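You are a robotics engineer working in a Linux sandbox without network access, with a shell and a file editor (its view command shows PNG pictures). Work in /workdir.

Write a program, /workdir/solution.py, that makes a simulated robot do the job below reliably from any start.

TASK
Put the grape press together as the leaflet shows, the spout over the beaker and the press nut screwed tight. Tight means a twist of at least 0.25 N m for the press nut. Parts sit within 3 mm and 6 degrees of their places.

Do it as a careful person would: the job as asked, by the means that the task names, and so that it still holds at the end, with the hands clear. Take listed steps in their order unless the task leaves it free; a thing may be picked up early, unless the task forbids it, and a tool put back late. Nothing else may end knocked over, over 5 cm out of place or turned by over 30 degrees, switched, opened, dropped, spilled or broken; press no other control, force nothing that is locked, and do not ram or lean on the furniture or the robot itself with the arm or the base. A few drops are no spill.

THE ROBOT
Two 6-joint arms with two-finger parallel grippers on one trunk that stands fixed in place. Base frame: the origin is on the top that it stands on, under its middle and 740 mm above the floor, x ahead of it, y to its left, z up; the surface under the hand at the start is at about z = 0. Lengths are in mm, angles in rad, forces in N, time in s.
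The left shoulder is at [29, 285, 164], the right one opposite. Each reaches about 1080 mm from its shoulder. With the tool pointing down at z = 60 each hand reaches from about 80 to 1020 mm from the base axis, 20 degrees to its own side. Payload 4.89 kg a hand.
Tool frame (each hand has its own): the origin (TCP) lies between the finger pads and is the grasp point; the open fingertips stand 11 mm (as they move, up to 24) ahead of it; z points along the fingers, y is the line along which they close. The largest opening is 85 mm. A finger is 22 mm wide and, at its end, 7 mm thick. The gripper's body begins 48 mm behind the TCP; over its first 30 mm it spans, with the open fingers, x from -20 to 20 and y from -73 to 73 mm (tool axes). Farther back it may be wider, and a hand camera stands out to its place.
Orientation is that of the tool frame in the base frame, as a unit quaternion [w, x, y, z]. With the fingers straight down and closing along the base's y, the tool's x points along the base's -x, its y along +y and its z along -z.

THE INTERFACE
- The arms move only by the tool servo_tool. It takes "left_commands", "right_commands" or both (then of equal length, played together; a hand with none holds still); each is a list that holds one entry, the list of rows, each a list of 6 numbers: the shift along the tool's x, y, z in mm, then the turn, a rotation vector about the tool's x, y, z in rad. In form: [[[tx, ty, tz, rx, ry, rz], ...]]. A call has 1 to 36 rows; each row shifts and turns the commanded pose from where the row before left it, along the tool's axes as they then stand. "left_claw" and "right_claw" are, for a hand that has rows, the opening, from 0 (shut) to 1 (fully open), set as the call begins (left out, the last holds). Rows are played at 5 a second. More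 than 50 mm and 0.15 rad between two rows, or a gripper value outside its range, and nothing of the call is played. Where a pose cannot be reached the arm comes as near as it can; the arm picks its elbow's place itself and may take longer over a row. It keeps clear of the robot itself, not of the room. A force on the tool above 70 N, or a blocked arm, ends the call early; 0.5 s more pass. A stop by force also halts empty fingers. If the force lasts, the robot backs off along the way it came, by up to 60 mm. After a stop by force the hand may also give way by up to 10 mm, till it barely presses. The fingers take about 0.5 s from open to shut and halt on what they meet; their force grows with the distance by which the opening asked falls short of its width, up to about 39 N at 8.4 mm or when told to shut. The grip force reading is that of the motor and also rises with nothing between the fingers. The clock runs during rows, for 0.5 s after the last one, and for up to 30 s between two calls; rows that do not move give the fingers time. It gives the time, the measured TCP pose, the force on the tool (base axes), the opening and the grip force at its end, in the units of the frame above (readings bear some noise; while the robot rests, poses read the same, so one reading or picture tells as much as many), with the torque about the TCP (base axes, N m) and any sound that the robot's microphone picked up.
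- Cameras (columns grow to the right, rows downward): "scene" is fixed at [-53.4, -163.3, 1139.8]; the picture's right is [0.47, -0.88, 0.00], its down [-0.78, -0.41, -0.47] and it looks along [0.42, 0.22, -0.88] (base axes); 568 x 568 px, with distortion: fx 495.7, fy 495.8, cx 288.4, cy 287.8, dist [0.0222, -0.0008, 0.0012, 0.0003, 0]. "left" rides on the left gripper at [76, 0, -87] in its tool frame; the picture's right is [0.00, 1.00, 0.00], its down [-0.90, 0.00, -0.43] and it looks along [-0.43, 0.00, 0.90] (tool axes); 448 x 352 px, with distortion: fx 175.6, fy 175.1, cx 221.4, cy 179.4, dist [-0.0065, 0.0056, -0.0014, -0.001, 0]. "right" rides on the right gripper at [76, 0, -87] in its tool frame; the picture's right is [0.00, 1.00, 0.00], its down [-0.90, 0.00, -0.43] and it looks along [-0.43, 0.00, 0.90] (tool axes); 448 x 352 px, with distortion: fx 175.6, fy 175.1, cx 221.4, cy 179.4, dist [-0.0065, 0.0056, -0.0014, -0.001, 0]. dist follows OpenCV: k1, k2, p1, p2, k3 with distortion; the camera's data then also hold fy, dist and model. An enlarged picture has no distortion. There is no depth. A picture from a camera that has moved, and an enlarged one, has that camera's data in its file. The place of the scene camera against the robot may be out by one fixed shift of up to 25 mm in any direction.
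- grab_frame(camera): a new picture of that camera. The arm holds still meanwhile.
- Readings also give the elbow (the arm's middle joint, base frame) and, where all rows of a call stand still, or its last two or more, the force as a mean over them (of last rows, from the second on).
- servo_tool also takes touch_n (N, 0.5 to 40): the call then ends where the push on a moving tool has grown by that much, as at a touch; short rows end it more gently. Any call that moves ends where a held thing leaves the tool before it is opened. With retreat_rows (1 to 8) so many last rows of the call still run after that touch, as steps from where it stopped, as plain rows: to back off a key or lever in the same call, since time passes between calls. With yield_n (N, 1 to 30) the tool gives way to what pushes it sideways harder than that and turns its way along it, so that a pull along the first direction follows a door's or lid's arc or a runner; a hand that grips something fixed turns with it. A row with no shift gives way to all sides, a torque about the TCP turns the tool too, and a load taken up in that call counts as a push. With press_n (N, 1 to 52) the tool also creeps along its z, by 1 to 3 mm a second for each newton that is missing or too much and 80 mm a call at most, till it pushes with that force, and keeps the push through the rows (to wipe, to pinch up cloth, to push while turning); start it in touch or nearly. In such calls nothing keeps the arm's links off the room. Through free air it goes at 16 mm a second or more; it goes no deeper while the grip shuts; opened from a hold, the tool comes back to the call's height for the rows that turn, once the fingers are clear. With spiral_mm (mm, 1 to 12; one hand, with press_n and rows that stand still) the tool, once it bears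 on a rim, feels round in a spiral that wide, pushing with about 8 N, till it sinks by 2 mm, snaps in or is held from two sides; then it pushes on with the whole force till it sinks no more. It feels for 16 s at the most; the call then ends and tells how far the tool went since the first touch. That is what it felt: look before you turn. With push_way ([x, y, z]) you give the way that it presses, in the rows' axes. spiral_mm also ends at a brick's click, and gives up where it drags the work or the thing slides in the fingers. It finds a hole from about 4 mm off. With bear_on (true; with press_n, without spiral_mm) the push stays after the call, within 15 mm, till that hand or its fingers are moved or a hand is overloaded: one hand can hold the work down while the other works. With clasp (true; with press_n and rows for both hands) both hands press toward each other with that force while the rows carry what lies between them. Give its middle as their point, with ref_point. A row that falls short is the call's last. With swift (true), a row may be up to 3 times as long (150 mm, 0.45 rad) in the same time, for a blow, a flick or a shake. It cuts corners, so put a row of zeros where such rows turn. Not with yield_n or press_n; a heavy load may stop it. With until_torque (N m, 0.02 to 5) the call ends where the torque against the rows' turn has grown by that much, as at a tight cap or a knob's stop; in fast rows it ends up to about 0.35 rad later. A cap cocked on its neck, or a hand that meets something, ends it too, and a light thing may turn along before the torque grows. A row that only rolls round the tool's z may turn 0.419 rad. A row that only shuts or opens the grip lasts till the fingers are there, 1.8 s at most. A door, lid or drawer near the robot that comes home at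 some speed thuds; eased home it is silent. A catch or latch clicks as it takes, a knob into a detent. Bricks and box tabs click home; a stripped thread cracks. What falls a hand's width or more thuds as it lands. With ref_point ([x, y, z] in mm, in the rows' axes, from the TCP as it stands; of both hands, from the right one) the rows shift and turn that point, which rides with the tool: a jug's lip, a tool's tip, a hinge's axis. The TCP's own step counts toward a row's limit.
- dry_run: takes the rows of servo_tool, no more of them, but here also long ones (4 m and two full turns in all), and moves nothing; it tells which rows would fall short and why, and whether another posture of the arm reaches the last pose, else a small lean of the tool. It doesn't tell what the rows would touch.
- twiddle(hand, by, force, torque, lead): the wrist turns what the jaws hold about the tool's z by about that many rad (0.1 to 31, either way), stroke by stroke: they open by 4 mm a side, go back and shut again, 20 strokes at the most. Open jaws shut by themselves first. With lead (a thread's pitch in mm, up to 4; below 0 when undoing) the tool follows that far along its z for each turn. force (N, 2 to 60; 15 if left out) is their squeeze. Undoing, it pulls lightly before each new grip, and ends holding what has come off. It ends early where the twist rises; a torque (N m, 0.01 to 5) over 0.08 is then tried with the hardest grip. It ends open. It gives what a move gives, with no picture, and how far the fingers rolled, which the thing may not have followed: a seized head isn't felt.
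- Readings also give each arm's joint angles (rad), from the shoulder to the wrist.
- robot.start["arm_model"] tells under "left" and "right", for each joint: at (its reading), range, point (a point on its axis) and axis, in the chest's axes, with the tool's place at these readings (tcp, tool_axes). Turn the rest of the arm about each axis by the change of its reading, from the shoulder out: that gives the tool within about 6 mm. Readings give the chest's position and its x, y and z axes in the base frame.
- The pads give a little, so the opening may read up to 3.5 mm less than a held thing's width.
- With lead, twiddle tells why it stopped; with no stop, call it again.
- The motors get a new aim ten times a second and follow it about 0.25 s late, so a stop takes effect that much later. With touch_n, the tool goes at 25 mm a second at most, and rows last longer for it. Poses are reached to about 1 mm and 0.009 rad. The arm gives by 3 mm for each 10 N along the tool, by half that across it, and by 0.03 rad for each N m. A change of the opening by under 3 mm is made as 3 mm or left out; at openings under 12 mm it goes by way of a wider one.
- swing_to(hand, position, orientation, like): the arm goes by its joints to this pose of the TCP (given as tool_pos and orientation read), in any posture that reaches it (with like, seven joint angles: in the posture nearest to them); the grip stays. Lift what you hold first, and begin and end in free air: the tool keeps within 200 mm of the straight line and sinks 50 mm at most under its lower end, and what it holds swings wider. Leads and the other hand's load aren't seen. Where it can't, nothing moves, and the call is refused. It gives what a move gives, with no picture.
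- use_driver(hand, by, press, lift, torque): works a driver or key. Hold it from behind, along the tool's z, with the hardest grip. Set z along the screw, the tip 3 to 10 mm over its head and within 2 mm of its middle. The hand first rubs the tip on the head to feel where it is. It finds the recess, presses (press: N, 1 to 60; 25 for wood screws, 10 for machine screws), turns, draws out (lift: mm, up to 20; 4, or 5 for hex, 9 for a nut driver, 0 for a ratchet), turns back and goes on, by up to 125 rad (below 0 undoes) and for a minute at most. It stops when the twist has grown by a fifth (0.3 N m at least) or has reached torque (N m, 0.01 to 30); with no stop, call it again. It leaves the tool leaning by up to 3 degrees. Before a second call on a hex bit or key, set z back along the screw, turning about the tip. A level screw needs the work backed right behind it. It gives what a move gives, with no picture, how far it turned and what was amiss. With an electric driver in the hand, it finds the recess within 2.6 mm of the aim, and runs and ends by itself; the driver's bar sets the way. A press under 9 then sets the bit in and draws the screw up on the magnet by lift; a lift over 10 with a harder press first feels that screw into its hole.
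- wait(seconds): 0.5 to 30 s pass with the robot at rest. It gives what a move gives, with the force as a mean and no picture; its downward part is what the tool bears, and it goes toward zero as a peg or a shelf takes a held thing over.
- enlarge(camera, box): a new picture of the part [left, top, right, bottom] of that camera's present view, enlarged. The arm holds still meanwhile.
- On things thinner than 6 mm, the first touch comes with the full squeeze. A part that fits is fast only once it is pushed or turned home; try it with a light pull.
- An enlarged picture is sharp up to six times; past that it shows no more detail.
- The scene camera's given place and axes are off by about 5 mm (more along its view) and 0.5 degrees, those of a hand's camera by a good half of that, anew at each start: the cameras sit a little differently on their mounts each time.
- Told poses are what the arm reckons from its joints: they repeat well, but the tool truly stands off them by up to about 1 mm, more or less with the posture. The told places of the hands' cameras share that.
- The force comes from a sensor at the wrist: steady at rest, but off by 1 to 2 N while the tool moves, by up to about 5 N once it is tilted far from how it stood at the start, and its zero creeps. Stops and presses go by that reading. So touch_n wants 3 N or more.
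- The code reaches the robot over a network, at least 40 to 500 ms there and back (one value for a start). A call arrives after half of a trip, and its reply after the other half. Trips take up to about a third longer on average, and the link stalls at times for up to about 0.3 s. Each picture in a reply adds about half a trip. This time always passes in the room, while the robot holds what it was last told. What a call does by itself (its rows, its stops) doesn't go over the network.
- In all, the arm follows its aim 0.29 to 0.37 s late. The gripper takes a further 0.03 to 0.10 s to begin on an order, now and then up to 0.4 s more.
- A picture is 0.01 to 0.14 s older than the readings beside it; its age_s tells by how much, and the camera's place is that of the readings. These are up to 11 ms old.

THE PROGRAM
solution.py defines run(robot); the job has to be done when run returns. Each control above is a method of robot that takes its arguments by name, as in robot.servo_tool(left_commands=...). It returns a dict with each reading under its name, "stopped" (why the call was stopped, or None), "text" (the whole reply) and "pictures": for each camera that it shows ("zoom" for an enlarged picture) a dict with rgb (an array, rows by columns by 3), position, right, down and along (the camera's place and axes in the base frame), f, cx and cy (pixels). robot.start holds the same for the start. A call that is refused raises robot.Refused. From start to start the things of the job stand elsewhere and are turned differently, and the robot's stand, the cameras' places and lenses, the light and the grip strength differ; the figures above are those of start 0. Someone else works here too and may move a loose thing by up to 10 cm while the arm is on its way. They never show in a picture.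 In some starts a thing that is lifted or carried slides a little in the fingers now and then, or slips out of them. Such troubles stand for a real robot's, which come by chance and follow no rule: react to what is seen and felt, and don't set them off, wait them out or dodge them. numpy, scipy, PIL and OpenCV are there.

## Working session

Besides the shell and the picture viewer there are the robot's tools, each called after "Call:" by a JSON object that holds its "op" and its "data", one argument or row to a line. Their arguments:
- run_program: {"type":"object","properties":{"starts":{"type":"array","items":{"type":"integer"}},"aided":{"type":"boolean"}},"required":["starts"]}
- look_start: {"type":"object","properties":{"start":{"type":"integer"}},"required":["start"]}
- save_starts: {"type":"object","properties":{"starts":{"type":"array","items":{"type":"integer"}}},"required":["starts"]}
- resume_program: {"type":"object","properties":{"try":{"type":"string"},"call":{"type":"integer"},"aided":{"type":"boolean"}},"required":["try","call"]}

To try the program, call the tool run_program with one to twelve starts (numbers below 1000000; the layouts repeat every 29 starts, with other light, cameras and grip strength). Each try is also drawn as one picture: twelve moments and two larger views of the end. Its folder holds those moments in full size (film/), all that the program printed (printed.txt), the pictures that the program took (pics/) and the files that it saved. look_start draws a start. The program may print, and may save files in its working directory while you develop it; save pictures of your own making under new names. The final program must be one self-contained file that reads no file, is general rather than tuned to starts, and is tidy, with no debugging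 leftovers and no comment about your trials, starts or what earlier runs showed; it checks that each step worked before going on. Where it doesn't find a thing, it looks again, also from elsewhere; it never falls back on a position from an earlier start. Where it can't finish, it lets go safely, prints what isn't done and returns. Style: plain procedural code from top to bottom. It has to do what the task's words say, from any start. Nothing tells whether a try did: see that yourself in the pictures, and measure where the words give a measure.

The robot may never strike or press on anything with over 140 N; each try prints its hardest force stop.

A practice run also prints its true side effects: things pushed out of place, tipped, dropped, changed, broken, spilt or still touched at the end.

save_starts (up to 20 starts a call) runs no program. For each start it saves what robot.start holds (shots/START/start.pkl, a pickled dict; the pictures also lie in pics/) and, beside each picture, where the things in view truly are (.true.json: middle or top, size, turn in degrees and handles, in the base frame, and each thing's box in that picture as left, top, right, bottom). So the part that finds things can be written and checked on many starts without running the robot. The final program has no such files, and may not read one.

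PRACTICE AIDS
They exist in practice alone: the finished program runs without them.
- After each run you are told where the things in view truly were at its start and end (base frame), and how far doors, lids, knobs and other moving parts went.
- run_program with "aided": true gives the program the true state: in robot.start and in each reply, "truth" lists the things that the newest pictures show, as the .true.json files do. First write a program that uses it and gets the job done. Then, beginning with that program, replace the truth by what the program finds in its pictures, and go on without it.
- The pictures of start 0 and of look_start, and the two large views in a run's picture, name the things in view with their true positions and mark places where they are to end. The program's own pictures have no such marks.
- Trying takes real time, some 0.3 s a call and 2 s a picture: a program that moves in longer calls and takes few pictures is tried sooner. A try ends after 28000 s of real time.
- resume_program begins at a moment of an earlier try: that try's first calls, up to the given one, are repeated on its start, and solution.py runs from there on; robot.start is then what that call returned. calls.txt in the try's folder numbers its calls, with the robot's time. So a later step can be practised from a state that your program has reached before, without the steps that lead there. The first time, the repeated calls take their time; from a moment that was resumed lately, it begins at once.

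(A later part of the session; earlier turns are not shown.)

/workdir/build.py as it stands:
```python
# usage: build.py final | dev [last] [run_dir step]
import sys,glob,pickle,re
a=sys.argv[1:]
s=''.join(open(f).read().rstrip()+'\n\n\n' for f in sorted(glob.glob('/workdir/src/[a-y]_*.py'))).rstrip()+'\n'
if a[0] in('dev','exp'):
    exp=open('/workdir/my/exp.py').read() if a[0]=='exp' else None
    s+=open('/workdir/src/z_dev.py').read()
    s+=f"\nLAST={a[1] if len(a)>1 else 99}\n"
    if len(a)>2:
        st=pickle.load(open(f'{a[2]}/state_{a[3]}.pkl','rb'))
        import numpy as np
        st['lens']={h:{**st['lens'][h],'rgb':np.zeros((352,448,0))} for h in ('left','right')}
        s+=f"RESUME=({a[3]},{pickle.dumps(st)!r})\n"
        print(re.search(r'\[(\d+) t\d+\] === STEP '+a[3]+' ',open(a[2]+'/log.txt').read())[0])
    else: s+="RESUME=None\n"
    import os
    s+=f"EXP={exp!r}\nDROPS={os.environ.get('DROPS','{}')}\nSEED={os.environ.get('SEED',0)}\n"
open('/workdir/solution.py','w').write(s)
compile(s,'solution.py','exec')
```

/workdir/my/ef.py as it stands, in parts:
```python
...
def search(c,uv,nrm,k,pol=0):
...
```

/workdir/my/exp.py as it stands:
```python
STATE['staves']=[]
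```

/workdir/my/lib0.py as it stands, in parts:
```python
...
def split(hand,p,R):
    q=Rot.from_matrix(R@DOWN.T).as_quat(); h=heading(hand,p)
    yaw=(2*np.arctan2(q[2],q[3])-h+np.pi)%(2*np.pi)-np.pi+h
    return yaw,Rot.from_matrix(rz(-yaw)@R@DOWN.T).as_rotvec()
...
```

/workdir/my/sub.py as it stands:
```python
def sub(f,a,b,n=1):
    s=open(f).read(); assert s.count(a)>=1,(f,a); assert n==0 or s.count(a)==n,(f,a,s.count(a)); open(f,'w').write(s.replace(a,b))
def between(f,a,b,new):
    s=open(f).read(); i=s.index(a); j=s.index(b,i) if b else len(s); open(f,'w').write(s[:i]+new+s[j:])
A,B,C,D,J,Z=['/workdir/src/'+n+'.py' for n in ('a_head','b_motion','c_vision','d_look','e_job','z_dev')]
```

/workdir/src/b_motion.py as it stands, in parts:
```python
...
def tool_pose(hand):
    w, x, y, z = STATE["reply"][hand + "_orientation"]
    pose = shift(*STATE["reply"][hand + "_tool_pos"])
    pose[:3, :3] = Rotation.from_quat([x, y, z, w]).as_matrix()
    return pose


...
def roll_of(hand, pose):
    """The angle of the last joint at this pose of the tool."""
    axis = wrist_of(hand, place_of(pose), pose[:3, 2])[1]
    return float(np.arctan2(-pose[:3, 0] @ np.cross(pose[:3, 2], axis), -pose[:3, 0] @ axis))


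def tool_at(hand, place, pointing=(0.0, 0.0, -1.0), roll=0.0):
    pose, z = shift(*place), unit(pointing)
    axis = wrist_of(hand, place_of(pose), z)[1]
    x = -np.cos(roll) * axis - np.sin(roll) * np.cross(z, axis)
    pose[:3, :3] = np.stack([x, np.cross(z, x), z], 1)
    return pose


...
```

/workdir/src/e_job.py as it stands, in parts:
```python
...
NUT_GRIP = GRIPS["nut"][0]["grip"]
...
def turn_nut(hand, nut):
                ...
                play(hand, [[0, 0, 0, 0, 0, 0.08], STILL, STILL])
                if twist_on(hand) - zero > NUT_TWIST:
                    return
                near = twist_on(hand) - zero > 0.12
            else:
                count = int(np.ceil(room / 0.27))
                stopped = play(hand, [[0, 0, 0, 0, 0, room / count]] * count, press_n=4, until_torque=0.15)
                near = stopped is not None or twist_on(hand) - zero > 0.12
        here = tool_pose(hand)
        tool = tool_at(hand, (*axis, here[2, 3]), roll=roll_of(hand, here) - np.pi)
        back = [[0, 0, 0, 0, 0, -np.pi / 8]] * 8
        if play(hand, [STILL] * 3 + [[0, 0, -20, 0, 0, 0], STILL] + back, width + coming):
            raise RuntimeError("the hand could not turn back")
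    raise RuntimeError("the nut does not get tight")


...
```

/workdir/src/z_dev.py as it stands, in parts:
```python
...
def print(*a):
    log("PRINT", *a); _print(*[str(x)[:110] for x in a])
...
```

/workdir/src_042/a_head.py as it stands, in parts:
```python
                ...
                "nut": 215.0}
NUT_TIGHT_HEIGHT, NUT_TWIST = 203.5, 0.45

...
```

```bash
cd /workdir; python3 - <<'EOF'
import sys; sys.path.insert(0,'my')
from sub import *
sub(A,'NUT_TIGHT_HEIGHT, NUT_TWIST = 203.5, 0.45','NUT_TIGHT_HEIGHT, NUT_PITCH, NUT_TWIST = 203.5, 1.75, 0.45')
sub(J,'''        here = tool_pose(hand)
        tool = tool_at(hand, (*axis, here[2, 3]), roll=roll_of(hand, here) - np.pi)
''','''        # Each new grip follows the nut down its thread.
        level = max(tool[2, 3] - NUT_PITCH / 2, NUT_TIGHT_HEIGHT + NUT_GRIP[2, 3])
        tool = tool_at(hand, (*axis, level), roll=roll_of(hand, tool_pose(hand)) - np.pi)
''')
EOF
grep -n -A60 "STEP 19" runs/041_start115/log.txt | grep -E "STEP|fit#.*nut v|op0.0" | cut -c1-130 | head; python3 build.py dev 99 runs/041_start115 19
```

```text
385:[859 t1523] === STEP 19 nut 0
388-[864 t1529] fit#150 nut v[209] s0.88 [318.2 263.6   5.6] tilt1.7 d[ 0.2 -0.  -8.4] rv[-1.3  1.1  4.7]
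389-[867 t1536] fit#151 nut v[209, 210] s0.85 [318.5 264.   14.7] tilt0.7 d[0.1 0.2 9.1] rv[ 1.  -0.5  0.2]
390-[867 t1536] fit#152 nut v[209, 210] s0.64 [316.5 263.   44.3] tilt175.8 d[-2.4  1.   2.4] rv[ 4.3 -0.5 -0. ]
391-[867 t1536] fit#153 nut v[209, 210] s0.43 [318.6 264.1  18.6] tilt178.0 d[ 0.1 -0.   0.1] rv[-0.  -1.3  0.4]
393-[872 t1548] fit#154 nut v[211] s0.87 [319.  263.8  14.5] tilt0.3 d[ 0.4 -0.3 -0.2] rv[ 0.2 -0.3 -0.1]
396-[876 t1555] play left n1 op0.0 {} -> [319.2 263.7  48. ] F[0.  0.5 1.1] M[-0.03, 0.03, 0.01] w31.6 g29.8  
403-[894 t1577] fit#158 nut v[214, 216] s0.83 [235.1 117.  213.6] tilt0.4 d[-0.1 -0.4 -1.4] rv[ -0.1   0.5 135.3]
405-[897 t1587] play left n1 op0.0 {} -> [235.4 117.2 247.6] F[ 0.4  0.1 -0.3] M[0.0, 0.11, -0.05] w31.6 g29.6  
408-[901 t1596] play left n1 op0.0 {} -> [234.8 117.3 247.3] F[-1.  -0.5  1.5] M[-0.08, 0.09, -0.03] w31.6 g29.6  
[859 t1523] === STEP 19 
```

Call:
{"op": "resume_program", "data": {
  "try": "041_start115",
  "call": 859
}}

```text
start 115: the program ran to its end; ended at 1724 s after 101 calls; force stops 0; side effects: none; picture: runs/044_start115/film.png
truly, at the start (base frame, mm): press stand middle [275.0, 118.0, 112.0], turned 91.0 degrees; juice pan middle [439.0, 445.0, 27.0], turned 0.0 degrees; top hoop middle [228.0, 534.0, 19.0], turned -162.0 degrees; enamel beaker middle [460.0, 293.0, 38.0], turned 159.0 degrees; thrust washer middle [248.0, 356.0, 25.0], turned -90.0 degrees; stave middle [440.0, -48.0, 64.0], turned -90.0 degrees; stave middle [440.0, -104.0, 64.0], turned -90.0 degrees; stave middle [440.0, -160.0, 64.0], turned -90.0 degrees; stave middle [440.0, -216.0, 64.0], turned -90.0 degrees; stave middle [440.0, -272.0, 64.0], turned -90.0 degrees; stave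 middle [495.0, -48.0, 64.0], turned -90.0 degrees; stave middle [495.0, -104.0, 64.0], turned -90.0 degrees; stave middle [495.0, -160.0, 64.0], turned -90.0 degrees; stave middle [495.0, -216.0, 64.0], turned -90.0 degrees; stave middle [495.0, -272.0, 64.0], turned -90.0 degrees; strainer disc middle [345.0, -75.0, 23.0], turned -90.0 degrees
truly, at the end (base frame, mm): press stand middle [275.0, 118.0, 112.0], turned 91.0 degrees; juice pan middle [249.0, 118.0, 87.0], turned 91.0 degrees; top hoop middle [234.0, 117.0, 173.0], turned 122.0 degrees; enamel beaker middle [360.0, 119.0, 39.0], turned -174.0 degrees; thrust washer middle [235.0, 118.0, 201.0], turned -67.0 degrees; stave middle [251.0, 68.0, 129.0], turned -161.0 degrees; stave middle [219.0, 68.0, 129.0], turned 163.0 degrees; stave middle [192.0, 86.0, 129.0], turned -53.0 degrees; stave middle [217.0, 167.0, 129.0], turned 18.0 degrees; stave middle [249.0, 168.0, 129.0], turned -17.0 degrees; stave middle [276.0, 149.0, 129.0], turned 127.0 degrees; stave middle [277.0, 87.0, 129.0], turned 55.0 degrees; stave middle [286.0, 118.0, 129.0], turned -89.0 degrees; strainer disc middle [234.0, 117.0, 91.0], turned -6.0 degrees; pressing plate middle [235.0, 117.0, 127.0], turned -4.0 degrees; spacer block middle [235.0, 118.0, 188.0], turned -77.0 degrees
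```

```bash
cd /workdir; grep -E "press_n|n3 op|PRINT|fit#.*nut v" runs/044_start115/log.txt | sed 's/play left//; s/the commanded pose.*//; s/opNone//; s/{.*}//' | cut -c1-150
```

```text
[5 t1528] fit#0 nut v[1] s0.88 [318.5 263.7   4. ] tilt1.3 d[  0.6   0.3 -10. ] rv[-0.9  0.9  4.7]
[8 t1536] fit#1 nut v[1, 2] s0.80 [319.5 263.9  13.8] tilt0.4 d[ 0.9 -0.1  9.8] rv[ 0.9 -1.3  0. ]
[8 t1536] fit#2 nut v[1, 2] s0.67 [318.2 263.3  40.8] tilt176.2 d[-1.2  0.5  4.9] rv[ 3.8 -1.1 -0.1]
[8 t1536] fit#3 nut v[1, 2] s0.45 [319.3 263.7  17.6] tilt178.3 d[-0.2  0.1  0.2] rv[ 0.4 -2.   0.1]
[13 t1550] fit#4 nut v[3] s0.85 [318.9 263.7  14.2] tilt0.1 d[-0.6 -0.1  0.4] rv[0.  0.3 0.1]
[37 t1581] fit#8 nut v[6, 8] s0.82 [234.7 117.4 215.4] tilt0.2 d[-0.5 -0.1  0.4] rv[  0.    0.3 135.1]
[41 t1594]  n6   -> [235.2 117.6 249.1] F[0.2 1.  3.3] M[-0.09, 0.08, 0.04] w31.2 g29.6  
[45 t1604]  n12   -> [234.5 117.1 247.9] F[ 1.1 -3.2  3. ] M[0.05, 0.18, 0.03] w31.2 g29.6  
[49 t1614]  n12   -> [234.6 117.2 246.1] F[-3.4 -3.8  3.5] M[0.03, 0.19, 0.03] w31.6 g30.3  
[53 t1623]  n12   -> [234.6 117.2 246.5] F[-5.2  0.5  3.7] M[-0.13, -0.1, 0.04] w31.2 g29.5  
[57 t1633]  n12   -> [234.6 117.2 245.6] F[-1.3  1.   3.1] M[-0.05, -0.06, 0.05] w31.2 g29.6  
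[61 t1643]  n12   -> [235.1 117.8 244.3] F[-1.2  0.5  4.2] M[0.09, 0.05, 0.03] w31.2 g30.1  
[65 t1653]  n12   -> [234.7 117.4 243.6] F[-1.2  0.8  3.4] M[-0.02, -0.02, 0.04] w31.2 g29.8  
[69 t1662]  n12   -> [234.8 117.5 242.4] F[-4.   0.2  4.2] M[-0.08, 0.02, 0.04] w31.2 g29.8  
[73 t1672]  n12   -> [234.9 117.3 241.7] F[-0.6  0.5  3.5] M[-0.02, -0.03, 0.03] w31.2 g29.4  
[77 t1682]  n12   -> [234.6 117.3 240.8] F[-0.4  0.5  3. ] M[-0.11, -0.14, 0.03] w31.2 g30.2  
[81 t1692]  n12   -> [235.  117.6 239.6] F[-0.3  0.9  3.7] M[-0.08, -0.03, 0.02] w31.2 g30.4  
[85 t1702]  n12   -> [235.  117.7 238.5] F[3.1 1.8 3.4] M[-0.04, 0.03, 0.03] w31.2 g30.2  
[89 t1712]  n12   -> [234.7 117.5 238.6] F[0.  0.8 0.8] M[-0.08, -0.05, -0.32] w28.8 g29.6 stopped in row 10 (left hand): the torque grew by the amoun
[90 t1714]  n3   -> [234.7 117.6 238.7] F[-0.6  0.6  0.1] M[-0.1, -0.03, 0.39] w29.2 g29.6  
[91 t1715]  n3   -> [234.7 117.6 238.7] F[0.  0.8 0.2] M[-0.14, 0.09, 0.47] w29.2 g30.1  
[101 t1724] fit#10 nut v[9, 11] s0.82 [235.1 117.4 204.1] tilt0.5 d[0.1 0.1 0.6] rv[  0.5  -0.4 106.6]
```

```bash
cd /workdir; python3 - <<'EOF'
import re,glob
import numpy as np
rows=[]
for f in sorted(glob.glob('runs/03[3-9]_*/log.txt')+glob.glob('runs/04*_*/log.txt')):
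    name=None; g=None; st=None
    for l in open(f):
        m=re.search(r'=== STEP \d+ (\w+)',l)
        if m: name=m.group(1)
        m=re.search(r'\] plan \w+ (\w+)',l)
        if m: name=m.group(1)
        m=re.search(r'stand v\[\d+\] s([\d.]+) \[\s*([-\d.]+)\s+([-\d.]+)',l)
        if m and float(m.group(1))>0.6: st=np.array([float(m.group(2)),float(m.group(3))])
        m=re.search(r't(\d+)\] play .*op0.0 \{\} -> \[(.*?)\]',l)
        if m: g=np.array(m.group(2).split(),float)
        m=re.search(r't(\d+)\] play .*-> \[(.*?)\].*held thing left',l)
        if m and g is not None and 'press_n' not in l and st is not None:
            p=np.array(m.group(2).split(),float); d=np.linalg.norm((p-g)[:2])
            rows.append((round(d),round(p[2]-g[2]),round(np.linalg.norm(p[:2]-st)),name,f[5:-8]))
rows.sort()
print(len(rows),'slips;',sum(r[0]<15 for r in rows),'within 15 mm of the pick place; rise of those:',sorted(r[1] for r in rows if r[0]<15))
for r in rows:
    if r[0]>=15: print(r)
print(len(glob.glob('runs/03[3-9]_*/state_0.pkl')+glob.glob('runs/04*_*/state_0.pkl')),'whole tries')
EOF
```

```text
40 slips; 30 within 15 mm of the pick place; rise of those: [4, 11, 12, 24, 25, 25, 25, 25, 25, 58, 86, 88, 94, 94, 94, 94, 110, 118, 121, 142, 148, 149, 177, 186, 194, 223, 224, 234, 251, 263]
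(50, 131, 236, 'stave', '039_start45')
(92, 144, 156, 'stave', '036_start47')
(130, 175, 133, 'stave', '039_start57')
(166, 51, 258, 'nut', '041_start109')
(167, 201, 103, 'stave', '033_start100')
(209, 50, 206, 'stave', '036_start16')
(231, 201, 158, 'block', '041_start98')
(263, 180, 150, 'stave', '033_start83')
(384, 187, 66, 'stave', '041_start74')
(434, -34, 371, 'stave', '033_start86')
54 whole tries
```

```bash
cd /workdir; python3 build.py final; cp solution.py final_045.py; cp -r src src_045; diff final_043.py solution.py
```

```text
136c136
< NUT_TIGHT_HEIGHT, NUT_TWIST = 203.5, 0.45
---
> NUT_TIGHT_HEIGHT, NUT_PITCH, NUT_TWIST = 203.5, 1.75, 0.45
1946,1947c1946,1948
<         here = tool_pose(hand)
<         tool = tool_at(hand, (*axis, here[2, 3]), roll=roll_of(hand, here) - np.pi)
---
>         # Each new grip follows the nut down its thread.
>         level = max(tool[2, 3] - NUT_PITCH / 2, NUT_TIGHT_HEIGHT + NUT_GRIP[2, 3])
>         tool = tool_at(hand, (*axis, level), roll=roll_of(hand, tool_pose(hand)) - np.pi)
```

Call:
{"op": "run_program", "data": {
  "starts": [116,117,118,119,120,122,123,124,125,126,128,131]
}}

```text
start 116: the program ran to its end; ended at 1447 s after 754 calls; force stops 0; side effects: none; picture: runs/045_start116/film.png
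truly, at the start (base frame, mm): press stand middle [350.0, 70.0, 112.0], turned -90.0 degrees; juice pan middle [403.0, 500.0, 27.0], turned 178.0 degrees; top hoop middle [210.0, 463.0, 22.0], turned -22.0 degrees; enamel beaker middle [454.0, 240.0, 38.0], turned -94.0 degrees; thrust washer middle [229.0, 323.0, 25.0], turned -94.0 degrees; stave middle [453.0, -102.0, 64.0], turned -90.0 degrees; stave middle [453.0, -158.0, 64.0], turned -90.0 degrees; stave middle [454.0, -214.0, 64.0], turned -90.0 degrees; stave middle [454.0, -270.0, 64.0], turned -90.0 degrees; stave middle [454.0, -326.0, 64.0], turned -90.0 degrees; stave middle [508.0, -101.0, 64.0], turned -90.0 degrees; stave middle [508.0, -157.0, 64.0], turned -90.0 degrees; stave middle [509.0, -213.0, 64.0], turned -90.0 degrees; stave middle [509.0, -269.0, 64.0], turned -90.0 degrees; stave middle [509.0, -325.0, 64.0], turned -90.0 degrees; strainer disc middle [358.0, -129.0, 23.0], turned -90.0 degrees
truly, at the end (base frame, mm): press stand middle [350.0, 70.0, 112.0], turned -90.0 degrees; juice pan middle [374.0, 70.0, 87.0], turned -90.0 degrees; top hoop middle [389.0, 72.0, 173.0], turned -87.0 degrees; enamel beaker middle [264.0, 71.0, 39.0], turned -76.0 degrees; thrust washer middle [390.0, 70.0, 201.0], turned -138.0 degrees; stave middle [347.0, 100.0, 129.0], turned -126.0 degrees; stave middle [373.0, 120.0, 129.0], turned -163.0 degrees; stave middle [405.0, 119.0, 129.0], turned 162.0 degrees; stave middle [432.0, 101.0, 129.0], turned -54.0 degrees; stave middle [442.0, 70.0, 129.0], turned 90.0 degrees; stave middle [431.0, 39.0, 129.0], turned -126.0 degrees; stave middle [405.0, 20.0, 129.0], turned -162.0 degrees; stave middle [373.0, 20.0, 129.0], turned 162.0 degrees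; stave middle [347.0, 39.0, 129.0], turned -54.0 degrees; stave middle [337.0, 70.0, 129.0], turned 90.0 degrees; strainer disc middle [391.0, 70.0, 91.0], turned -33.0 degrees
The press is put together and its nut is tight.

start 117: the program ran to its end; ended at 1441 s after 745 calls; force stops 0; side effects: none; picture: runs/045_start117/film.png
truly, at the start (base frame, mm): press stand middle [350.0, 70.0, 112.0], turned -90.0 degrees; juice pan middle [434.0, 394.0, 27.0], turned 0.0 degrees; top hoop middle [204.0, 467.0, 19.0], turned 93.0 degrees; enamel beaker middle [496.0, 220.0, 38.0], turned -72.0 degrees; thrust washer middle [244.0, 304.0, 25.0], turned -90.0 degrees; stave middle [457.0, -95.0, 64.0], turned -85.0 degrees; stave middle [462.0, -150.0, 64.0], turned -85.0 degrees; stave middle [467.0, -206.0, 64.0], turned -85.0 degrees; stave middle [472.0, -262.0, 64.0], turned -85.0 degrees; stave middle [477.0, -318.0, 64.0], turned -85.0 degrees; stave middle [512.0, -90.0, 64.0], turned -85.0 degrees; stave middle [517.0, -146.0, 64.0], turned -85.0 degrees; stave middle [522.0, -201.0, 64.0], turned -85.0 degrees; stave middle [527.0, -257.0, 64.0], turned -85.0 degrees; stave middle [532.0, -313.0, 64.0], turned -85.0 degrees; strainer disc middle [365.0, -130.0, 23.0], turned -85.0 degrees
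truly, at the end (base frame, mm): press stand middle [350.0, 70.0, 112.0], turned -90.0 degrees; juice pan middle [375.0, 70.0, 87.0], turned -90.0 degrees; top hoop middle [389.0, 71.0, 173.0], turned 20.0 degrees; enamel beaker middle [264.0, 71.0, 39.0], turned -66.0 degrees; thrust washer middle [390.0, 70.0, 201.0], turned -139.0 degrees; stave middle [347.0, 100.0, 129.0], turned -126.0 degrees; stave middle [373.0, 119.0, 129.0], turned -162.0 degrees; stave middle [405.0, 119.0, 129.0], turned 162.0 degrees; stave middle [432.0, 101.0, 129.0], turned 127.0 degrees; stave middle [442.0, 70.0, 129.0], turned 90.0 degrees; stave middle [432.0, 39.0, 129.0], turned -126.0 degrees; stave middle [406.0, 20.0, 129.0], turned -161.0 degrees; stave middle [374.0, 20.0, 129.0], turned 162.0 degrees; stave middle [347.0, 39.0, 129.0], turned 126.0 degrees; stave middle [337.0, 69.0, 129.0], turned 90.0 degrees; strainer disc middle [390.0, 70.0, 91.0], turned -22.0 degrees
The press is put together and its nut is tight.

start 118: the program ran to its end; ended at 2697 s after 1721 calls; force stops 0; side effects: none; picture: runs/045_start118/film.png
truly, at the start (base frame, mm): press stand middle [347.0, 87.0, 112.0], turned -92.0 degrees; juice pan middle [442.0, 415.0, 27.0], turned -3.0 degrees; top hoop middle [247.0, 486.0, 23.0], turned -87.0 degrees; enamel beaker middle [495.0, 274.0, 38.0], turned 103.0 degrees; thrust washer middle [247.0, 336.0, 25.0], turned -93.0 degrees; stave middle [442.0, -120.0, 64.0], turned -100.0 degrees; stave middle [432.0, -175.0, 64.0], turned -100.0 degrees; stave middle [422.0, -230.0, 64.0], turned -100.0 degrees; stave middle [412.0, -285.0, 64.0], turned -100.0 degrees; stave middle [402.0, -340.0, 64.0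], turned -100.0 degrees; stave middle [496.0, -129.0, 64.0], turned -100.0 degrees; stave middle [486.0, -184.0, 64.0], turned -100.0 degrees; stave middle [476.0, -240.0, 64.0], turned -100.0 degrees; stave middle [466.0, -295.0, 64.0], turned -100.0 degrees; stave middle [456.0, -350.0, 64.0], turned -100.0 degrees; strainer disc middle [358.0, -138.0, 23.0], turned -79.0 degrees
truly, at the end (base frame, mm): press stand middle [347.0, 87.0, 112.0], turned -92.0 degrees; juice pan middle [372.0, 85.0, 87.0], turned -92.0 degrees; top hoop middle [386.0, 85.0, 173.0], turned -110.0 degrees; enamel beaker middle [261.0, 90.0, 39.0], turned 103.0 degrees; thrust washer middle [334.0, 207.0, 19.0], turned 117.0 degrees; stave middle [345.0, 117.0, 129.0], turned -128.0 degrees; stave middle [372.0, 134.0, 129.0], turned -163.0 degrees; stave middle [404.0, 134.0, 129.0], turned 159.0 degrees; stave middle [430.0, 114.0, 129.0], turned -56.0 degrees; stave middle [438.0, 83.0, 129.0], turned -92.0 degrees; stave middle [428.0, 53.0, 129.0], turned -128.0 degrees; stave middle [401.0, 35.0, 129.0], turned -164.0 degrees; stave middle [369.0, 36.0, 129.0], turned 160.0 degrees; stave middle [343.0, 56.0, 129.0], turned -56.0 degrees; stave middle [334.0, 87.0, 129.0], turned -92.0 degrees; strainer disc middle [387.0, 85.0, 92.0], turned -4.0 degrees
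stave: the right hand was stopped in row 5 (right hand): the held thing left the tool; the commanded pose is now the measured one
washer: the left hand was stopped in row 10 (left hand): the held thing left the tool; the commanded pose is now the measured one
washer: the washer was not found
washer: the washer was not found
washer: the washer was not found
washer: the washer was not found
washer: the washer was not found
washer: the washer was not found
washer: the washer was not found
washer: the washer was not found
washer: the washer was not found
washer: the washer was not found
washer: the washer was not found
washer: the washer was not found
washer: the washer was not found
Stopped: the washer could not be put in its place. Not done: washer, nut.

start 119: the program ran to its end; ended at 1355 s after 768 calls; force stops 0; side effects: none; picture: runs/045_start119/film.png
truly, at the start (base frame, mm): press stand middle [350.0, 70.0, 112.0], turned -90.0 degrees; juice pan middle [445.0, 383.0, 27.0], turned -2.0 degrees; top hoop middle [258.0, 498.0, 19.0], turned -104.0 degrees; enamel beaker middle [444.0, 219.0, 38.0], turned -6.0 degrees; thrust washer middle [253.0, 298.0, 25.0], turned -92.0 degrees; stave middle [440.0, -98.0, 64.0], turned -90.0 degrees; stave middle [440.0, -154.0, 64.0], turned -90.0 degrees; stave middle [440.0, -210.0, 64.0], turned -90.0 degrees; stave middle [440.0, -266.0, 64.0], turned -90.0 degrees; stave middle [440.0, -322.0, 64.0], turned -90.0 degrees; stave middle [495.0, -98.0, 64.0], turned -90.0 degrees; stave middle [495.0, -154.0, 64.0], turned -90.0 degrees; stave middle [495.0, -210.0, 64.0], turned -90.0 degrees; stave middle [495.0, -266.0, 64.0], turned -90.0 degrees; stave middle [495.0, -322.0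, 64.0], turned -90.0 degrees; strainer disc middle [345.0, -125.0, 23.0], turned -90.0 degrees
truly, at the end (base frame, mm): press stand middle [350.0, 70.0, 112.0], turned -90.0 degrees; juice pan middle [375.0, 70.0, 87.0], turned -91.0 degrees; top hoop middle [390.0, 70.0, 173.0], turned -145.0 degrees; enamel beaker middle [265.0, 71.0, 39.0], turned 7.0 degrees; thrust washer middle [390.0, 71.0, 201.0], turned -149.0 degrees; stave middle [348.0, 101.0, 129.0], turned -126.0 degrees; stave middle [375.0, 119.0, 129.0], turned -162.0 degrees; stave middle [407.0, 119.0, 129.0], turned 162.0 degrees; stave middle [433.0, 100.0, 129.0], turned -55.0 degrees; stave middle [442.0, 69.0, 129.0], turned 90.0 degrees; stave middle [432.0, 38.0, 129.0], turned -126.0 degrees; stave middle [406.0, 20.0, 129.0], turned -163.0 degrees; stave middle [373.0, 19.0, 129.0], turned 162.0 degrees; stave middle [347.0, 39.0, 129.0], turned -55.0 degrees; stave middle [338.0, 70.0, 129.0], turned 90.0 degrees; strainer disc middle [390.0, 70.0, 91.0], turned -30.0 degrees
The press is put together and its nut is tight.

start 120: the program ran to its end; ended at 1464 s after 801 calls; force stops 0; side effects: none; picture: runs/045_start120/film.png
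truly, at the start (base frame, mm): press stand middle [355.0, 90.0, 112.0], turned -90.0 degrees; juice pan middle [444.0, 428.0, 27.0], turned -1.0 degrees; top hoop middle [229.0, 473.0, 23.0], turned 82.0 degrees; enamel beaker middle [480.0, 268.0, 38.0], turned -91.0 degrees; thrust washer middle [252.0, 342.0, 25.0], turned -91.0 degrees; stave middle [429.0, -92.0, 64.0], turned -83.0 degrees; stave middle [436.0, -148.0, 64.0], turned -83.0 degrees; stave middle [443.0, -203.0, 64.0], turned -83.0 degrees; stave middle [449.0, -259.0, 64.0], turned -83.0 degrees; stave middle [456.0, -314.0, 64.0], turned -83.0 degrees; stave middle [483.0, -85.0, 64.0], turned -83.0 degrees; stave middle [490.0, -141.0, 64.0], turned -83.0 degrees; stave middle [497.0, -196.0, 64.0], turned -83.0 degrees; stave middle [504.0, -252.0, 64.0], turned -83.0 degrees; stave middle [511.0, -307.0, 64.0], turned -83.0 degrees; strainer disc middle [338.0, -130.0, 23.0], turned -83.0 degrees
truly, at the end (base frame, mm): press stand middle [355.0, 91.0, 112.0], turned -90.0 degrees; juice pan middle [380.0, 90.0, 87.0], turned -89.0 degrees; top hoop middle [396.0, 91.0, 173.0], turned 50.0 degrees; enamel beaker middle [270.0, 91.0, 39.0], turned -91.0 degrees; thrust washer middle [395.0, 91.0, 201.0], turned -137.0 degrees; stave middle [352.0, 121.0, 129.0], turned -125.0 degrees; stave middle [377.0, 140.0, 129.0], turned -161.0 degrees; stave middle [410.0, 141.0, 129.0], turned 163.0 degrees; stave middle [436.0, 122.0, 129.0], turned 126.0 degrees; stave middle [447.0, 91.0, 129.0], turned 91.0 degrees; stave middle [437.0, 60.0, 129.0], turned -126.0 degrees; stave middle [411.0, 41.0, 129.0], turned -161.0 degrees; stave middle [379.0, 40.0, 129.0], turned 163.0 degrees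; stave middle [352.0, 59.0, 129.0], turned 126.0 degrees; stave middle [342.0, 90.0, 129.0], turned 91.0 degrees; strainer disc middle [394.0, 91.0, 91.0], turned -22.0 degrees
block: the block is no longer where it was
block: the right hand was stopped in row 4 (right hand): the held thing left the tool; the commanded pose is now the measured one
The press is put together and its nut is tight.

start 122: the program ran to its end; ended at 1600 s after 761 calls; force stops 0; side effects: none; picture: runs/045_start122/film.png
truly, at the start (base frame, mm): press stand middle [391.0, 134.0, 112.0], turned -88.0 degrees; juice pan middle [440.0, 462.0, 27.0], turned -2.0 degrees; top hoop middle [220.0, 524.0, 21.0], turned -43.0 degrees; enamel beaker middle [497.0, 280.0, 38.0], turned -165.0 degrees; thrust washer middle [248.0, 377.0, 25.0], turned -92.0 degrees; stave middle [440.0, -48.0, 64.0], turned -90.0 degrees; stave middle [440.0, -104.0, 64.0], turned -90.0 degrees; stave middle [440.0, -160.0, 64.0], turned -90.0 degrees; stave middle [440.0, -216.0, 64.0], turned -90.0 degrees; stave middle [440.0, -272.0, 64.0], turned -90.0 degrees; stave middle [495.0, -48.0, 64.0], turned -90.0 degrees; stave middle [495.0, -104.0, 64.0], turned -90.0 degrees; stave middle [495.0, -160.0, 64.0], turned -90.0 degrees; stave middle [495.0, -216.0, 64.0], turned -90.0 degrees; stave middle [495.0, -272.0, 64.0], turned -90.0 degrees; strainer disc middle [345.0, -75.0, 23.0], turned -90.0 degrees
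truly, at the end (base frame, mm): press stand middle [391.0, 134.0, 112.0], turned -89.0 degrees; juice pan middle [417.0, 134.0, 87.0], turned -88.0 degrees; top hoop middle [431.0, 135.0, 173.0], turned -133.0 degrees; enamel beaker middle [305.0, 133.0, 39.0], turned -161.0 degrees; thrust washer middle [431.0, 135.0, 201.0], turned -153.0 degrees; stave middle [388.0, 164.0, 129.0], turned -124.0 degrees; stave middle [414.0, 183.0, 129.0], turned -161.0 degrees; stave middle [446.0, 184.0, 129.0], turned 163.0 degrees; stave middle [473.0, 166.0, 129.0], turned -52.0 degrees; stave middle [484.0, 135.0, 129.0], turned -88.0 degrees; stave middle [474.0, 104.0, 129.0], turned -124.0 degrees; stave middle [449.0, 85.0, 129.0], turned -160.0 degrees; stave middle [417.0, 84.0, 129.0], turned 163.0 degrees; stave middle [390.0, 102.0, 129.0], turned -53.0 degrees; stave middle [379.0, 133.0, 129.0], turned -89.0 degrees; strainer disc middle [430.0, 135.0, 91.0], turned -21.0 degrees
The press is put together and its nut is tight.

start 123: the program ran to its end; ended at 1444 s after 780 calls; force stops 0; side effects: none; picture: runs/045_start123/film.png
truly, at the start (base frame, mm): press stand middle [350.0, 70.0, 112.0], turned -90.0 degrees; juice pan middle [447.0, 414.0, 27.0], turned -178.0 degrees; top hoop middle [233.0, 495.0, 19.0], turned -159.0 degrees; enamel beaker middle [479.0, 242.0, 38.0], turned -87.0 degrees; thrust washer middle [246.0, 299.0, 25.0], turned -87.0 degrees; stave middle [432.0, -92.0, 64.0], turned -83.0 degrees; stave middle [439.0, -147.0, 64.0], turned -83.0 degrees; stave middle [446.0, -203.0, 64.0], turned -83.0 degrees; stave middle [453.0, -258.0, 64.0], turned -83.0 degrees; stave middle [460.0, -314.0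, 64.0], turned -83.0 degrees; stave middle [487.0, -85.0, 64.0], turned -83.0 degrees; stave middle [494.0, -141.0, 64.0], turned -83.0 degrees; stave middle [501.0, -196.0, 64.0], turned -83.0 degrees; stave middle [508.0, -252.0, 64.0], turned -83.0 degrees; stave middle [515.0, -307.0, 64.0], turned -83.0 degrees; strainer disc middle [341.0, -130.0, 23.0], turned -83.0 degrees
truly, at the end (base frame, mm): press stand middle [350.0, 70.0, 112.0], turned -90.0 degrees; juice pan middle [375.0, 70.0, 87.0], turned -89.0 degrees; top hoop middle [391.0, 71.0, 173.0], turned 144.0 degrees; enamel beaker middle [265.0, 70.0, 39.0], turned -88.0 degrees; thrust washer middle [391.0, 71.0, 201.0], turned -118.0 degrees; stave middle [347.0, 101.0, 129.0], turned -124.0 degrees; stave middle [373.0, 120.0, 129.0], turned -162.0 degrees; stave middle [405.0, 121.0, 129.0], turned 163.0 degrees; stave middle [432.0, 102.0, 129.0], turned 128.0 degrees; stave middle [442.0, 72.0, 129.0], turned 91.0 degrees; stave middle [432.0, 41.0, 129.0], turned -125.0 degrees; stave middle [407.0, 21.0, 129.0], turned -161.0 degrees; stave middle [374.0, 21.0, 129.0], turned 163.0 degrees; stave middle [348.0, 39.0, 129.0], turned 127.0 degrees; stave middle [337.0, 70.0, 129.0], turned 91.0 degrees; strainer disc middle [390.0, 70.0, 91.0], turned -22.0 degrees
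pan: the left hand was stopped in row 4 (left hand): the held thing left the tool; the commanded pose is now the measured one
The press is put together and its nut is tight.

start 124: the program ran to its end; ended at 1679 s after 904 calls; force stops 0; side effects: none; picture: runs/045_start124/film.png
truly, at the start (base frame, mm): press stand middle [339.0, 83.0, 112.0], turned -97.0 degrees; juice pan middle [421.0, 416.0, 27.0], turned 1.0 degrees; top hoop middle [234.0, 480.0, 23.0], turned -116.0 degrees; enamel beaker middle [462.0, 258.0, 38.0], turned -89.0 degrees; thrust washer middle [232.0, 324.0, 25.0], turned -89.0 degrees; stave middle [440.0, -107.0, 64.0], turned -90.0 degrees; stave middle [440.0, -163.0, 64.0], turned -90.0 degrees; stave middle [440.0, -219.0, 64.0], turned -90.0 degrees; stave middle [440.0, -275.0, 64.0], turned -90.0 degrees; stave middle [439.0, -331.0, 64.0], turned -90.0 degrees; stave middle [495.0, -107.0, 64.0], turned -90.0 degrees; stave middle [495.0, -163.0, 64.0], turned -90.0 degrees; stave middle [495.0, -219.0, 64.0], turned -90.0 degrees; stave middle [495.0, -275.0, 64.0], turned -90.0 degrees; stave middle [494.0, -331.0, 64.0], turned -90.0 degrees; strainer disc middle [345.0, -133.0, 23.0], turned -90.0 degrees
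truly, at the end (base frame, mm): press stand middle [339.0, 83.0, 112.0], turned -97.0 degrees; juice pan middle [364.0, 80.0, 87.0], turned -97.0 degrees; top hoop middle [378.0, 79.0, 173.0], turned -157.0 degrees; enamel beaker middle [254.0, 94.0, 39.0], turned -102.0 degrees; thrust washer middle [378.0, 79.0, 201.0], turned -79.0 degrees; stave middle [341.0, 114.0, 129.0], turned -133.0 degrees; stave middle [369.0, 130.0, 129.0], turned -170.0 degrees; stave middle [401.0, 125.0, 129.0], turned 154.0 degrees; stave middle [425.0, 103.0, 129.0], turned -61.0 degrees; stave middle [431.0, 71.0, 129.0], turned 83.0 degrees; stave middle [417.0, 42.0, 129.0], turned -133.0 degrees; stave middle [388.0, 27.0, 129.0], turned -169.0 degrees; stave middle [356.0, 31.0, 129.0], turned 154.0 degrees; stave middle [333.0, 53.0, 129.0], turned -61.0 degrees; stave middle [327.0, 85.0, 129.0], turned 83.0 degrees; strainer disc middle [379.0, 79.0, 91.0], turned -29.0 degrees
washer: the left hand was stopped in row 5 (left hand): the held thing left the tool; the commanded pose is now the measured one
nut: the left hand was stopped in row 4 (left hand): the held thing left the tool; the commanded pose is now the measured one
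nut: the left hand was stopped in row 11 (left hand): the held thing left the tool; the commanded pose is now the measured one
The press is put together and its nut is tight.

start 125: the program ran to its end; ended at 1443 s after 741 calls; force stops 0; side effects: none; picture: runs/045_start125/film.png
truly, at the start (base frame, mm): press stand middle [326.0, 31.0, 112.0], turned -87.0 degrees; juice pan middle [395.0, 372.0, 27.0], turned -3.0 degrees; top hoop middle [224.0, 427.0, 23.0], turned 103.0 degrees; enamel beaker middle [455.0, 194.0, 38.0], turned 6.0 degrees; thrust washer middle [202.0, 290.0, 25.0], turned -93.0 degrees; stave middle [393.0, -148.0, 64.0], turned -85.0 degrees; stave middle [397.0, -204.0, 64.0], turned -85.0 degrees; stave middle [402.0, -260.0, 64.0], turned -85.0 degrees; stave middle [407.0, -316.0, 64.0], turned -85.0 degrees; stave middle [412.0, -372.0, 64.0], turned -85.0 degrees; stave middle [447.0, -144.0, 64.0], turned -85.0 degrees; stave middle [452.0, -200.0, 64.0], turned -85.0 degrees; stave middle [457.0, -255.0, 64.0], turned -85.0 degrees; stave middle [462.0, -311.0, 64.0], turned -85.0 degrees; stave middle [467.0, -367.0, 64.0], turned -85.0 degrees; strainer disc middle [300.0, -183.0, 23.0], turned -85.0 degrees
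truly, at the end (base frame, mm): press stand middle [258.0, 8.0, 112.0], turned -90.0 degrees; juice pan middle [284.0, 8.0, 87.0], turned -89.0 degrees; top hoop middle [298.0, 9.0, 173.0], turned 34.0 degrees; enamel beaker middle [172.0, 7.0, 39.0], turned 19.0 degrees; thrust washer middle [298.0, 8.0, 201.0], turned -108.0 degrees; stave middle [255.0, 38.0, 129.0], turned -125.0 degrees; stave middle [281.0, 58.0, 129.0], turned -160.0 degrees; stave middle [313.0, 59.0, 129.0], turned 163.0 degrees; stave middle [340.0, 40.0, 129.0], turned 127.0 degrees; stave middle [351.0, 10.0, 129.0], turned 91.0 degrees; stave middle [341.0, -21.0, 129.0], turned -125.0 degrees; stave middle [316.0, -41.0, 129.0], turned -161.0 degrees; stave middle [283.0, -42.0, 129.0], turned 163.0 degrees; stave middle [257.0, -23.0, 129.0], turned 127.0 degrees; stave middle [246.0, 7.0, 129.0], turned 91.0 degrees; strainer disc middle [298.0, 7.0, 91.0], turned -10.0 degrees
The press is put together and its nut is tight.

start 126: the program ran to its end; ended at 1599 s after 808 calls; force stops 0; side effects: none; picture: runs/045_start126/film.png
truly, at the start (base frame, mm): press stand middle [335.0, 75.0, 112.0], turned -84.0 degrees; juice pan middle [426.0, 434.0, 27.0], turned 6.0 degrees; top hoop middle [215.0, 449.0, 23.0], turned -25.0 degrees; enamel beaker middle [536.0, 79.0, 24.0], turned 74.0 degrees; thrust washer middle [246.0, 324.0, 25.0], turned -84.0 degrees; stave middle [456.0, -108.0, 64.0], turned -89.0 degrees; stave middle [457.0, -164.0, 64.0], turned -89.0 degrees; stave middle [458.0, -220.0, 64.0], turned -89.0 degrees; stave middle [459.0, -276.0, 64.0], turned -89.0 degrees; stave middle [460.0, -332.0, 64.0], turned -89.0 degrees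; stave middle [511.0, -107.0, 64.0], turned -89.0 degrees; stave middle [512.0, -163.0, 64.0], turned -89.0 degrees; stave middle [513.0, -219.0, 64.0], turned -89.0 degrees; stave middle [514.0, -275.0, 64.0], turned -89.0 degrees; stave middle [515.0, -331.0, 64.0], turned -89.0 degrees; strainer disc middle [362.0, -136.0, 23.0], turned -89.0 degrees
truly, at the end (base frame, mm): press stand middle [335.0, 76.0, 112.0], turned -84.0 degrees; juice pan middle [361.0, 78.0, 87.0], turned -84.0 degrees; top hoop middle [375.0, 80.0, 173.0], turned -103.0 degrees; enamel beaker middle [249.0, 68.0, 39.0], turned 109.0 degrees; thrust washer middle [376.0, 80.0, 201.0], turned -96.0 degrees; stave middle [330.0, 105.0, 129.0], turned -120.0 degrees; stave middle [354.0, 127.0, 129.0], turned -157.0 degrees; stave middle [387.0, 130.0, 129.0], turned 168.0 degrees; stave middle [415.0, 114.0, 129.0], turned -48.0 degrees; stave middle [428.0, 84.0, 129.0], turned 96.0 degrees; stave middle [421.0, 52.0, 129.0], turned -120.0 degrees; stave middle [396.0, 31.0, 129.0], turned -156.0 degrees; stave middle [364.0, 28.0, 129.0], turned 168.0 degrees; stave middle [336.0, 44.0, 129.0], turned -48.0 degrees; stave middle [323.0, 74.0, 129.0], turned 96.0 degrees; strainer disc middle [374.0, 80.0, 91.0], turned -5.0 degrees
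pan: the left hand was stopped in row 8 (left hand): the held thing left the tool; the commanded pose is now the measured one
The press is put together and its nut is tight.

start 128: the program ran to its end; ended at 1530 s after 749 calls; force stops 0; side effects: none; picture: runs/045_start128/film.png
truly, at the start (base frame, mm): press stand middle [339.0, 72.0, 112.0], turned -93.0 degrees; juice pan middle [431.0, 425.0, 27.0], turned 3.0 degrees; top hoop middle [215.0, 470.0, 21.0], turned 180.0 degrees; enamel beaker middle [497.0, 237.0, 38.0], turned -88.0 degrees; thrust washer middle [247.0, 324.0, 25.0], turned -87.0 degrees; stave middle [426.0, -97.0, 64.0], turned -88.0 degrees; stave middle [427.0, -153.0, 64.0], turned -88.0 degrees; stave middle [429.0, -209.0, 64.0], turned -88.0 degrees; stave middle [431.0, -265.0, 64.0], turned -88.0 degrees; stave middle [433.0, -321.0, 64.0], turned -88.0 degrees; stave middle [481.0, -95.0, 64.0], turned -88.0 degrees; stave middle [482.0, -151.0, 64.0], turned -88.0 degrees; stave middle [484.0, -207.0, 64.0], turned -88.0 degrees; stave middle [486.0, -263.0, 64.0], turned -88.0 degrees; stave middle [488.0, -319.0, 64.0], turned -88.0 degrees; strainer disc middle [332.0, -127.0, 23.0], turned -88.0 degrees
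truly, at the end (base frame, mm): press stand middle [339.0, 72.0, 112.0], turned -93.0 degrees; juice pan middle [365.0, 71.0, 87.0], turned -93.0 degrees; top hoop middle [378.0, 71.0, 173.0], turned 150.0 degrees; enamel beaker middle [253.0, 77.0, 39.0], turned -90.0 degrees; thrust washer middle [380.0, 71.0, 201.0], turned -38.0 degrees; stave middle [339.0, 103.0, 129.0], turned -129.0 degrees; stave middle [366.0, 121.0, 129.0], turned -167.0 degrees; stave middle [398.0, 119.0, 129.0], turned 159.0 degrees; stave middle [423.0, 99.0, 129.0], turned -57.0 degrees; stave middle [432.0, 68.0, 129.0], turned 87.0 degrees; stave middle [420.0, 38.0, 129.0], turned -129.0 degrees; stave middle [393.0, 20.0, 129.0], turned -166.0 degrees; stave middle [361.0, 22.0, 129.0], turned 159.0 degrees; stave middle [335.0, 42.0, 129.0], turned -57.0 degrees; stave middle [327.0, 73.0, 129.0], turned 87.0 degrees; strainer disc middle [379.0, 70.0, 91.0], turned -26.0 degrees
The press is put together and its nut is tight.

start 131: the program ran to its end; ended at 1608 s after 834 calls; force stops 0; side effects: none; picture: runs/045_start131/film.png
truly, at the start (base frame, mm): press stand middle [350.0, 70.0, 112.0], turned -90.0 degrees; juice pan middle [440.0, 400.0, 27.0], turned 0.0 degrees; enamel beaker middle [431.0, 214.0, 38.0], turned -52.0 degrees; thrust washer middle [250.0, 310.0, 25.0], turned -90.0 degrees; stave middle [466.0, -112.0, 64.0], turned -90.0 degrees; stave middle [466.0, -168.0, 64.0], turned -90.0 degrees; stave middle [466.0, -224.0, 64.0], turned -90.0 degrees; stave middle [465.0, -280.0, 64.0], turned -90.0 degrees; stave middle [465.0, -336.0, 64.0], turned -90.0 degrees; stave middle [521.0, -112.0, 64.0], turned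 -90.0 degrees; stave middle [521.0, -168.0, 64.0], turned -90.0 degrees; stave middle [521.0, -224.0, 64.0], turned -90.0 degrees; stave middle [520.0, -280.0, 64.0], turned -90.0 degrees; stave middle [520.0, -336.0, 64.0], turned -90.0 degrees; strainer disc middle [371.0, -138.0, 23.0], turned -90.0 degrees; pressing plate middle [381.0, -295.0, 42.0], turned 25.0 degrees
truly, at the end (base frame, mm): press stand middle [350.0, 70.0, 112.0], turned -90.0 degrees; juice pan middle [376.0, 71.0, 87.0], turned -89.0 degrees; top hoop middle [390.0, 70.0, 173.0], turned 154.0 degrees; enamel beaker middle [265.0, 70.0, 39.0], turned -45.0 degrees; thrust washer middle [390.0, 71.0, 201.0], turned -157.0 degrees; stave middle [348.0, 101.0, 129.0], turned -125.0 degrees; stave middle [432.0, 102.0, 129.0], turned -53.0 degrees; stave middle [443.0, 72.0, 129.0], turned 91.0 degrees; stave middle [433.0, 41.0, 129.0], turned -125.0 degrees; stave middle [407.0, 21.0, 129.0], turned -161.0 degrees; stave middle [375.0, 21.0, 129.0], turned 163.0 degrees; stave middle [349.0, 40.0, 129.0], turned -53.0 degrees; stave middle [338.0, 70.0, 129.0], turned 91.0 degrees; strainer disc middle [390.0, 71.0, 91.0], turned -32.0 degrees; pressing plate middle [390.0, 70.0, 127.0], turned 26.0 degrees; spacer block middle [390.0, 71.0, 188.0], turned 169.0 degrees
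pan: the left hand was stopped in row 5 (left hand): the held thing left the tool; the commanded pose is now the measured one
plate: the plate is no longer where it was
washer: the left hand was stopped in row 5 (left hand): the held thing left the tool; the commanded pose is now the measured one
The press is put together and its nut is tight.
```

```bash
cd /workdir; ls runs/045_start118/film; ls runs/045_start118/pics | wc -l; ls runs/045_start118/pics | tail -4
grep -n "" runs/045_start118/calls.txt | awk '{print $3,$4}' | tail -2; grep -c enlarge runs/045_start118/calls.txt
```

```text
00_0s.png
01_81s.png
02_143s.png
03_241s.png
04_423s.png
05_674s.png
06_942s.png
07_1223s.png
08_1507s.png
09_1857s.png
10_2284s.png
11_2697s.png
1090
994_zoom.json
994_zoom.png
997_zoom.json
997_zoom.png
s servo_tool
s servo_tool
542
```

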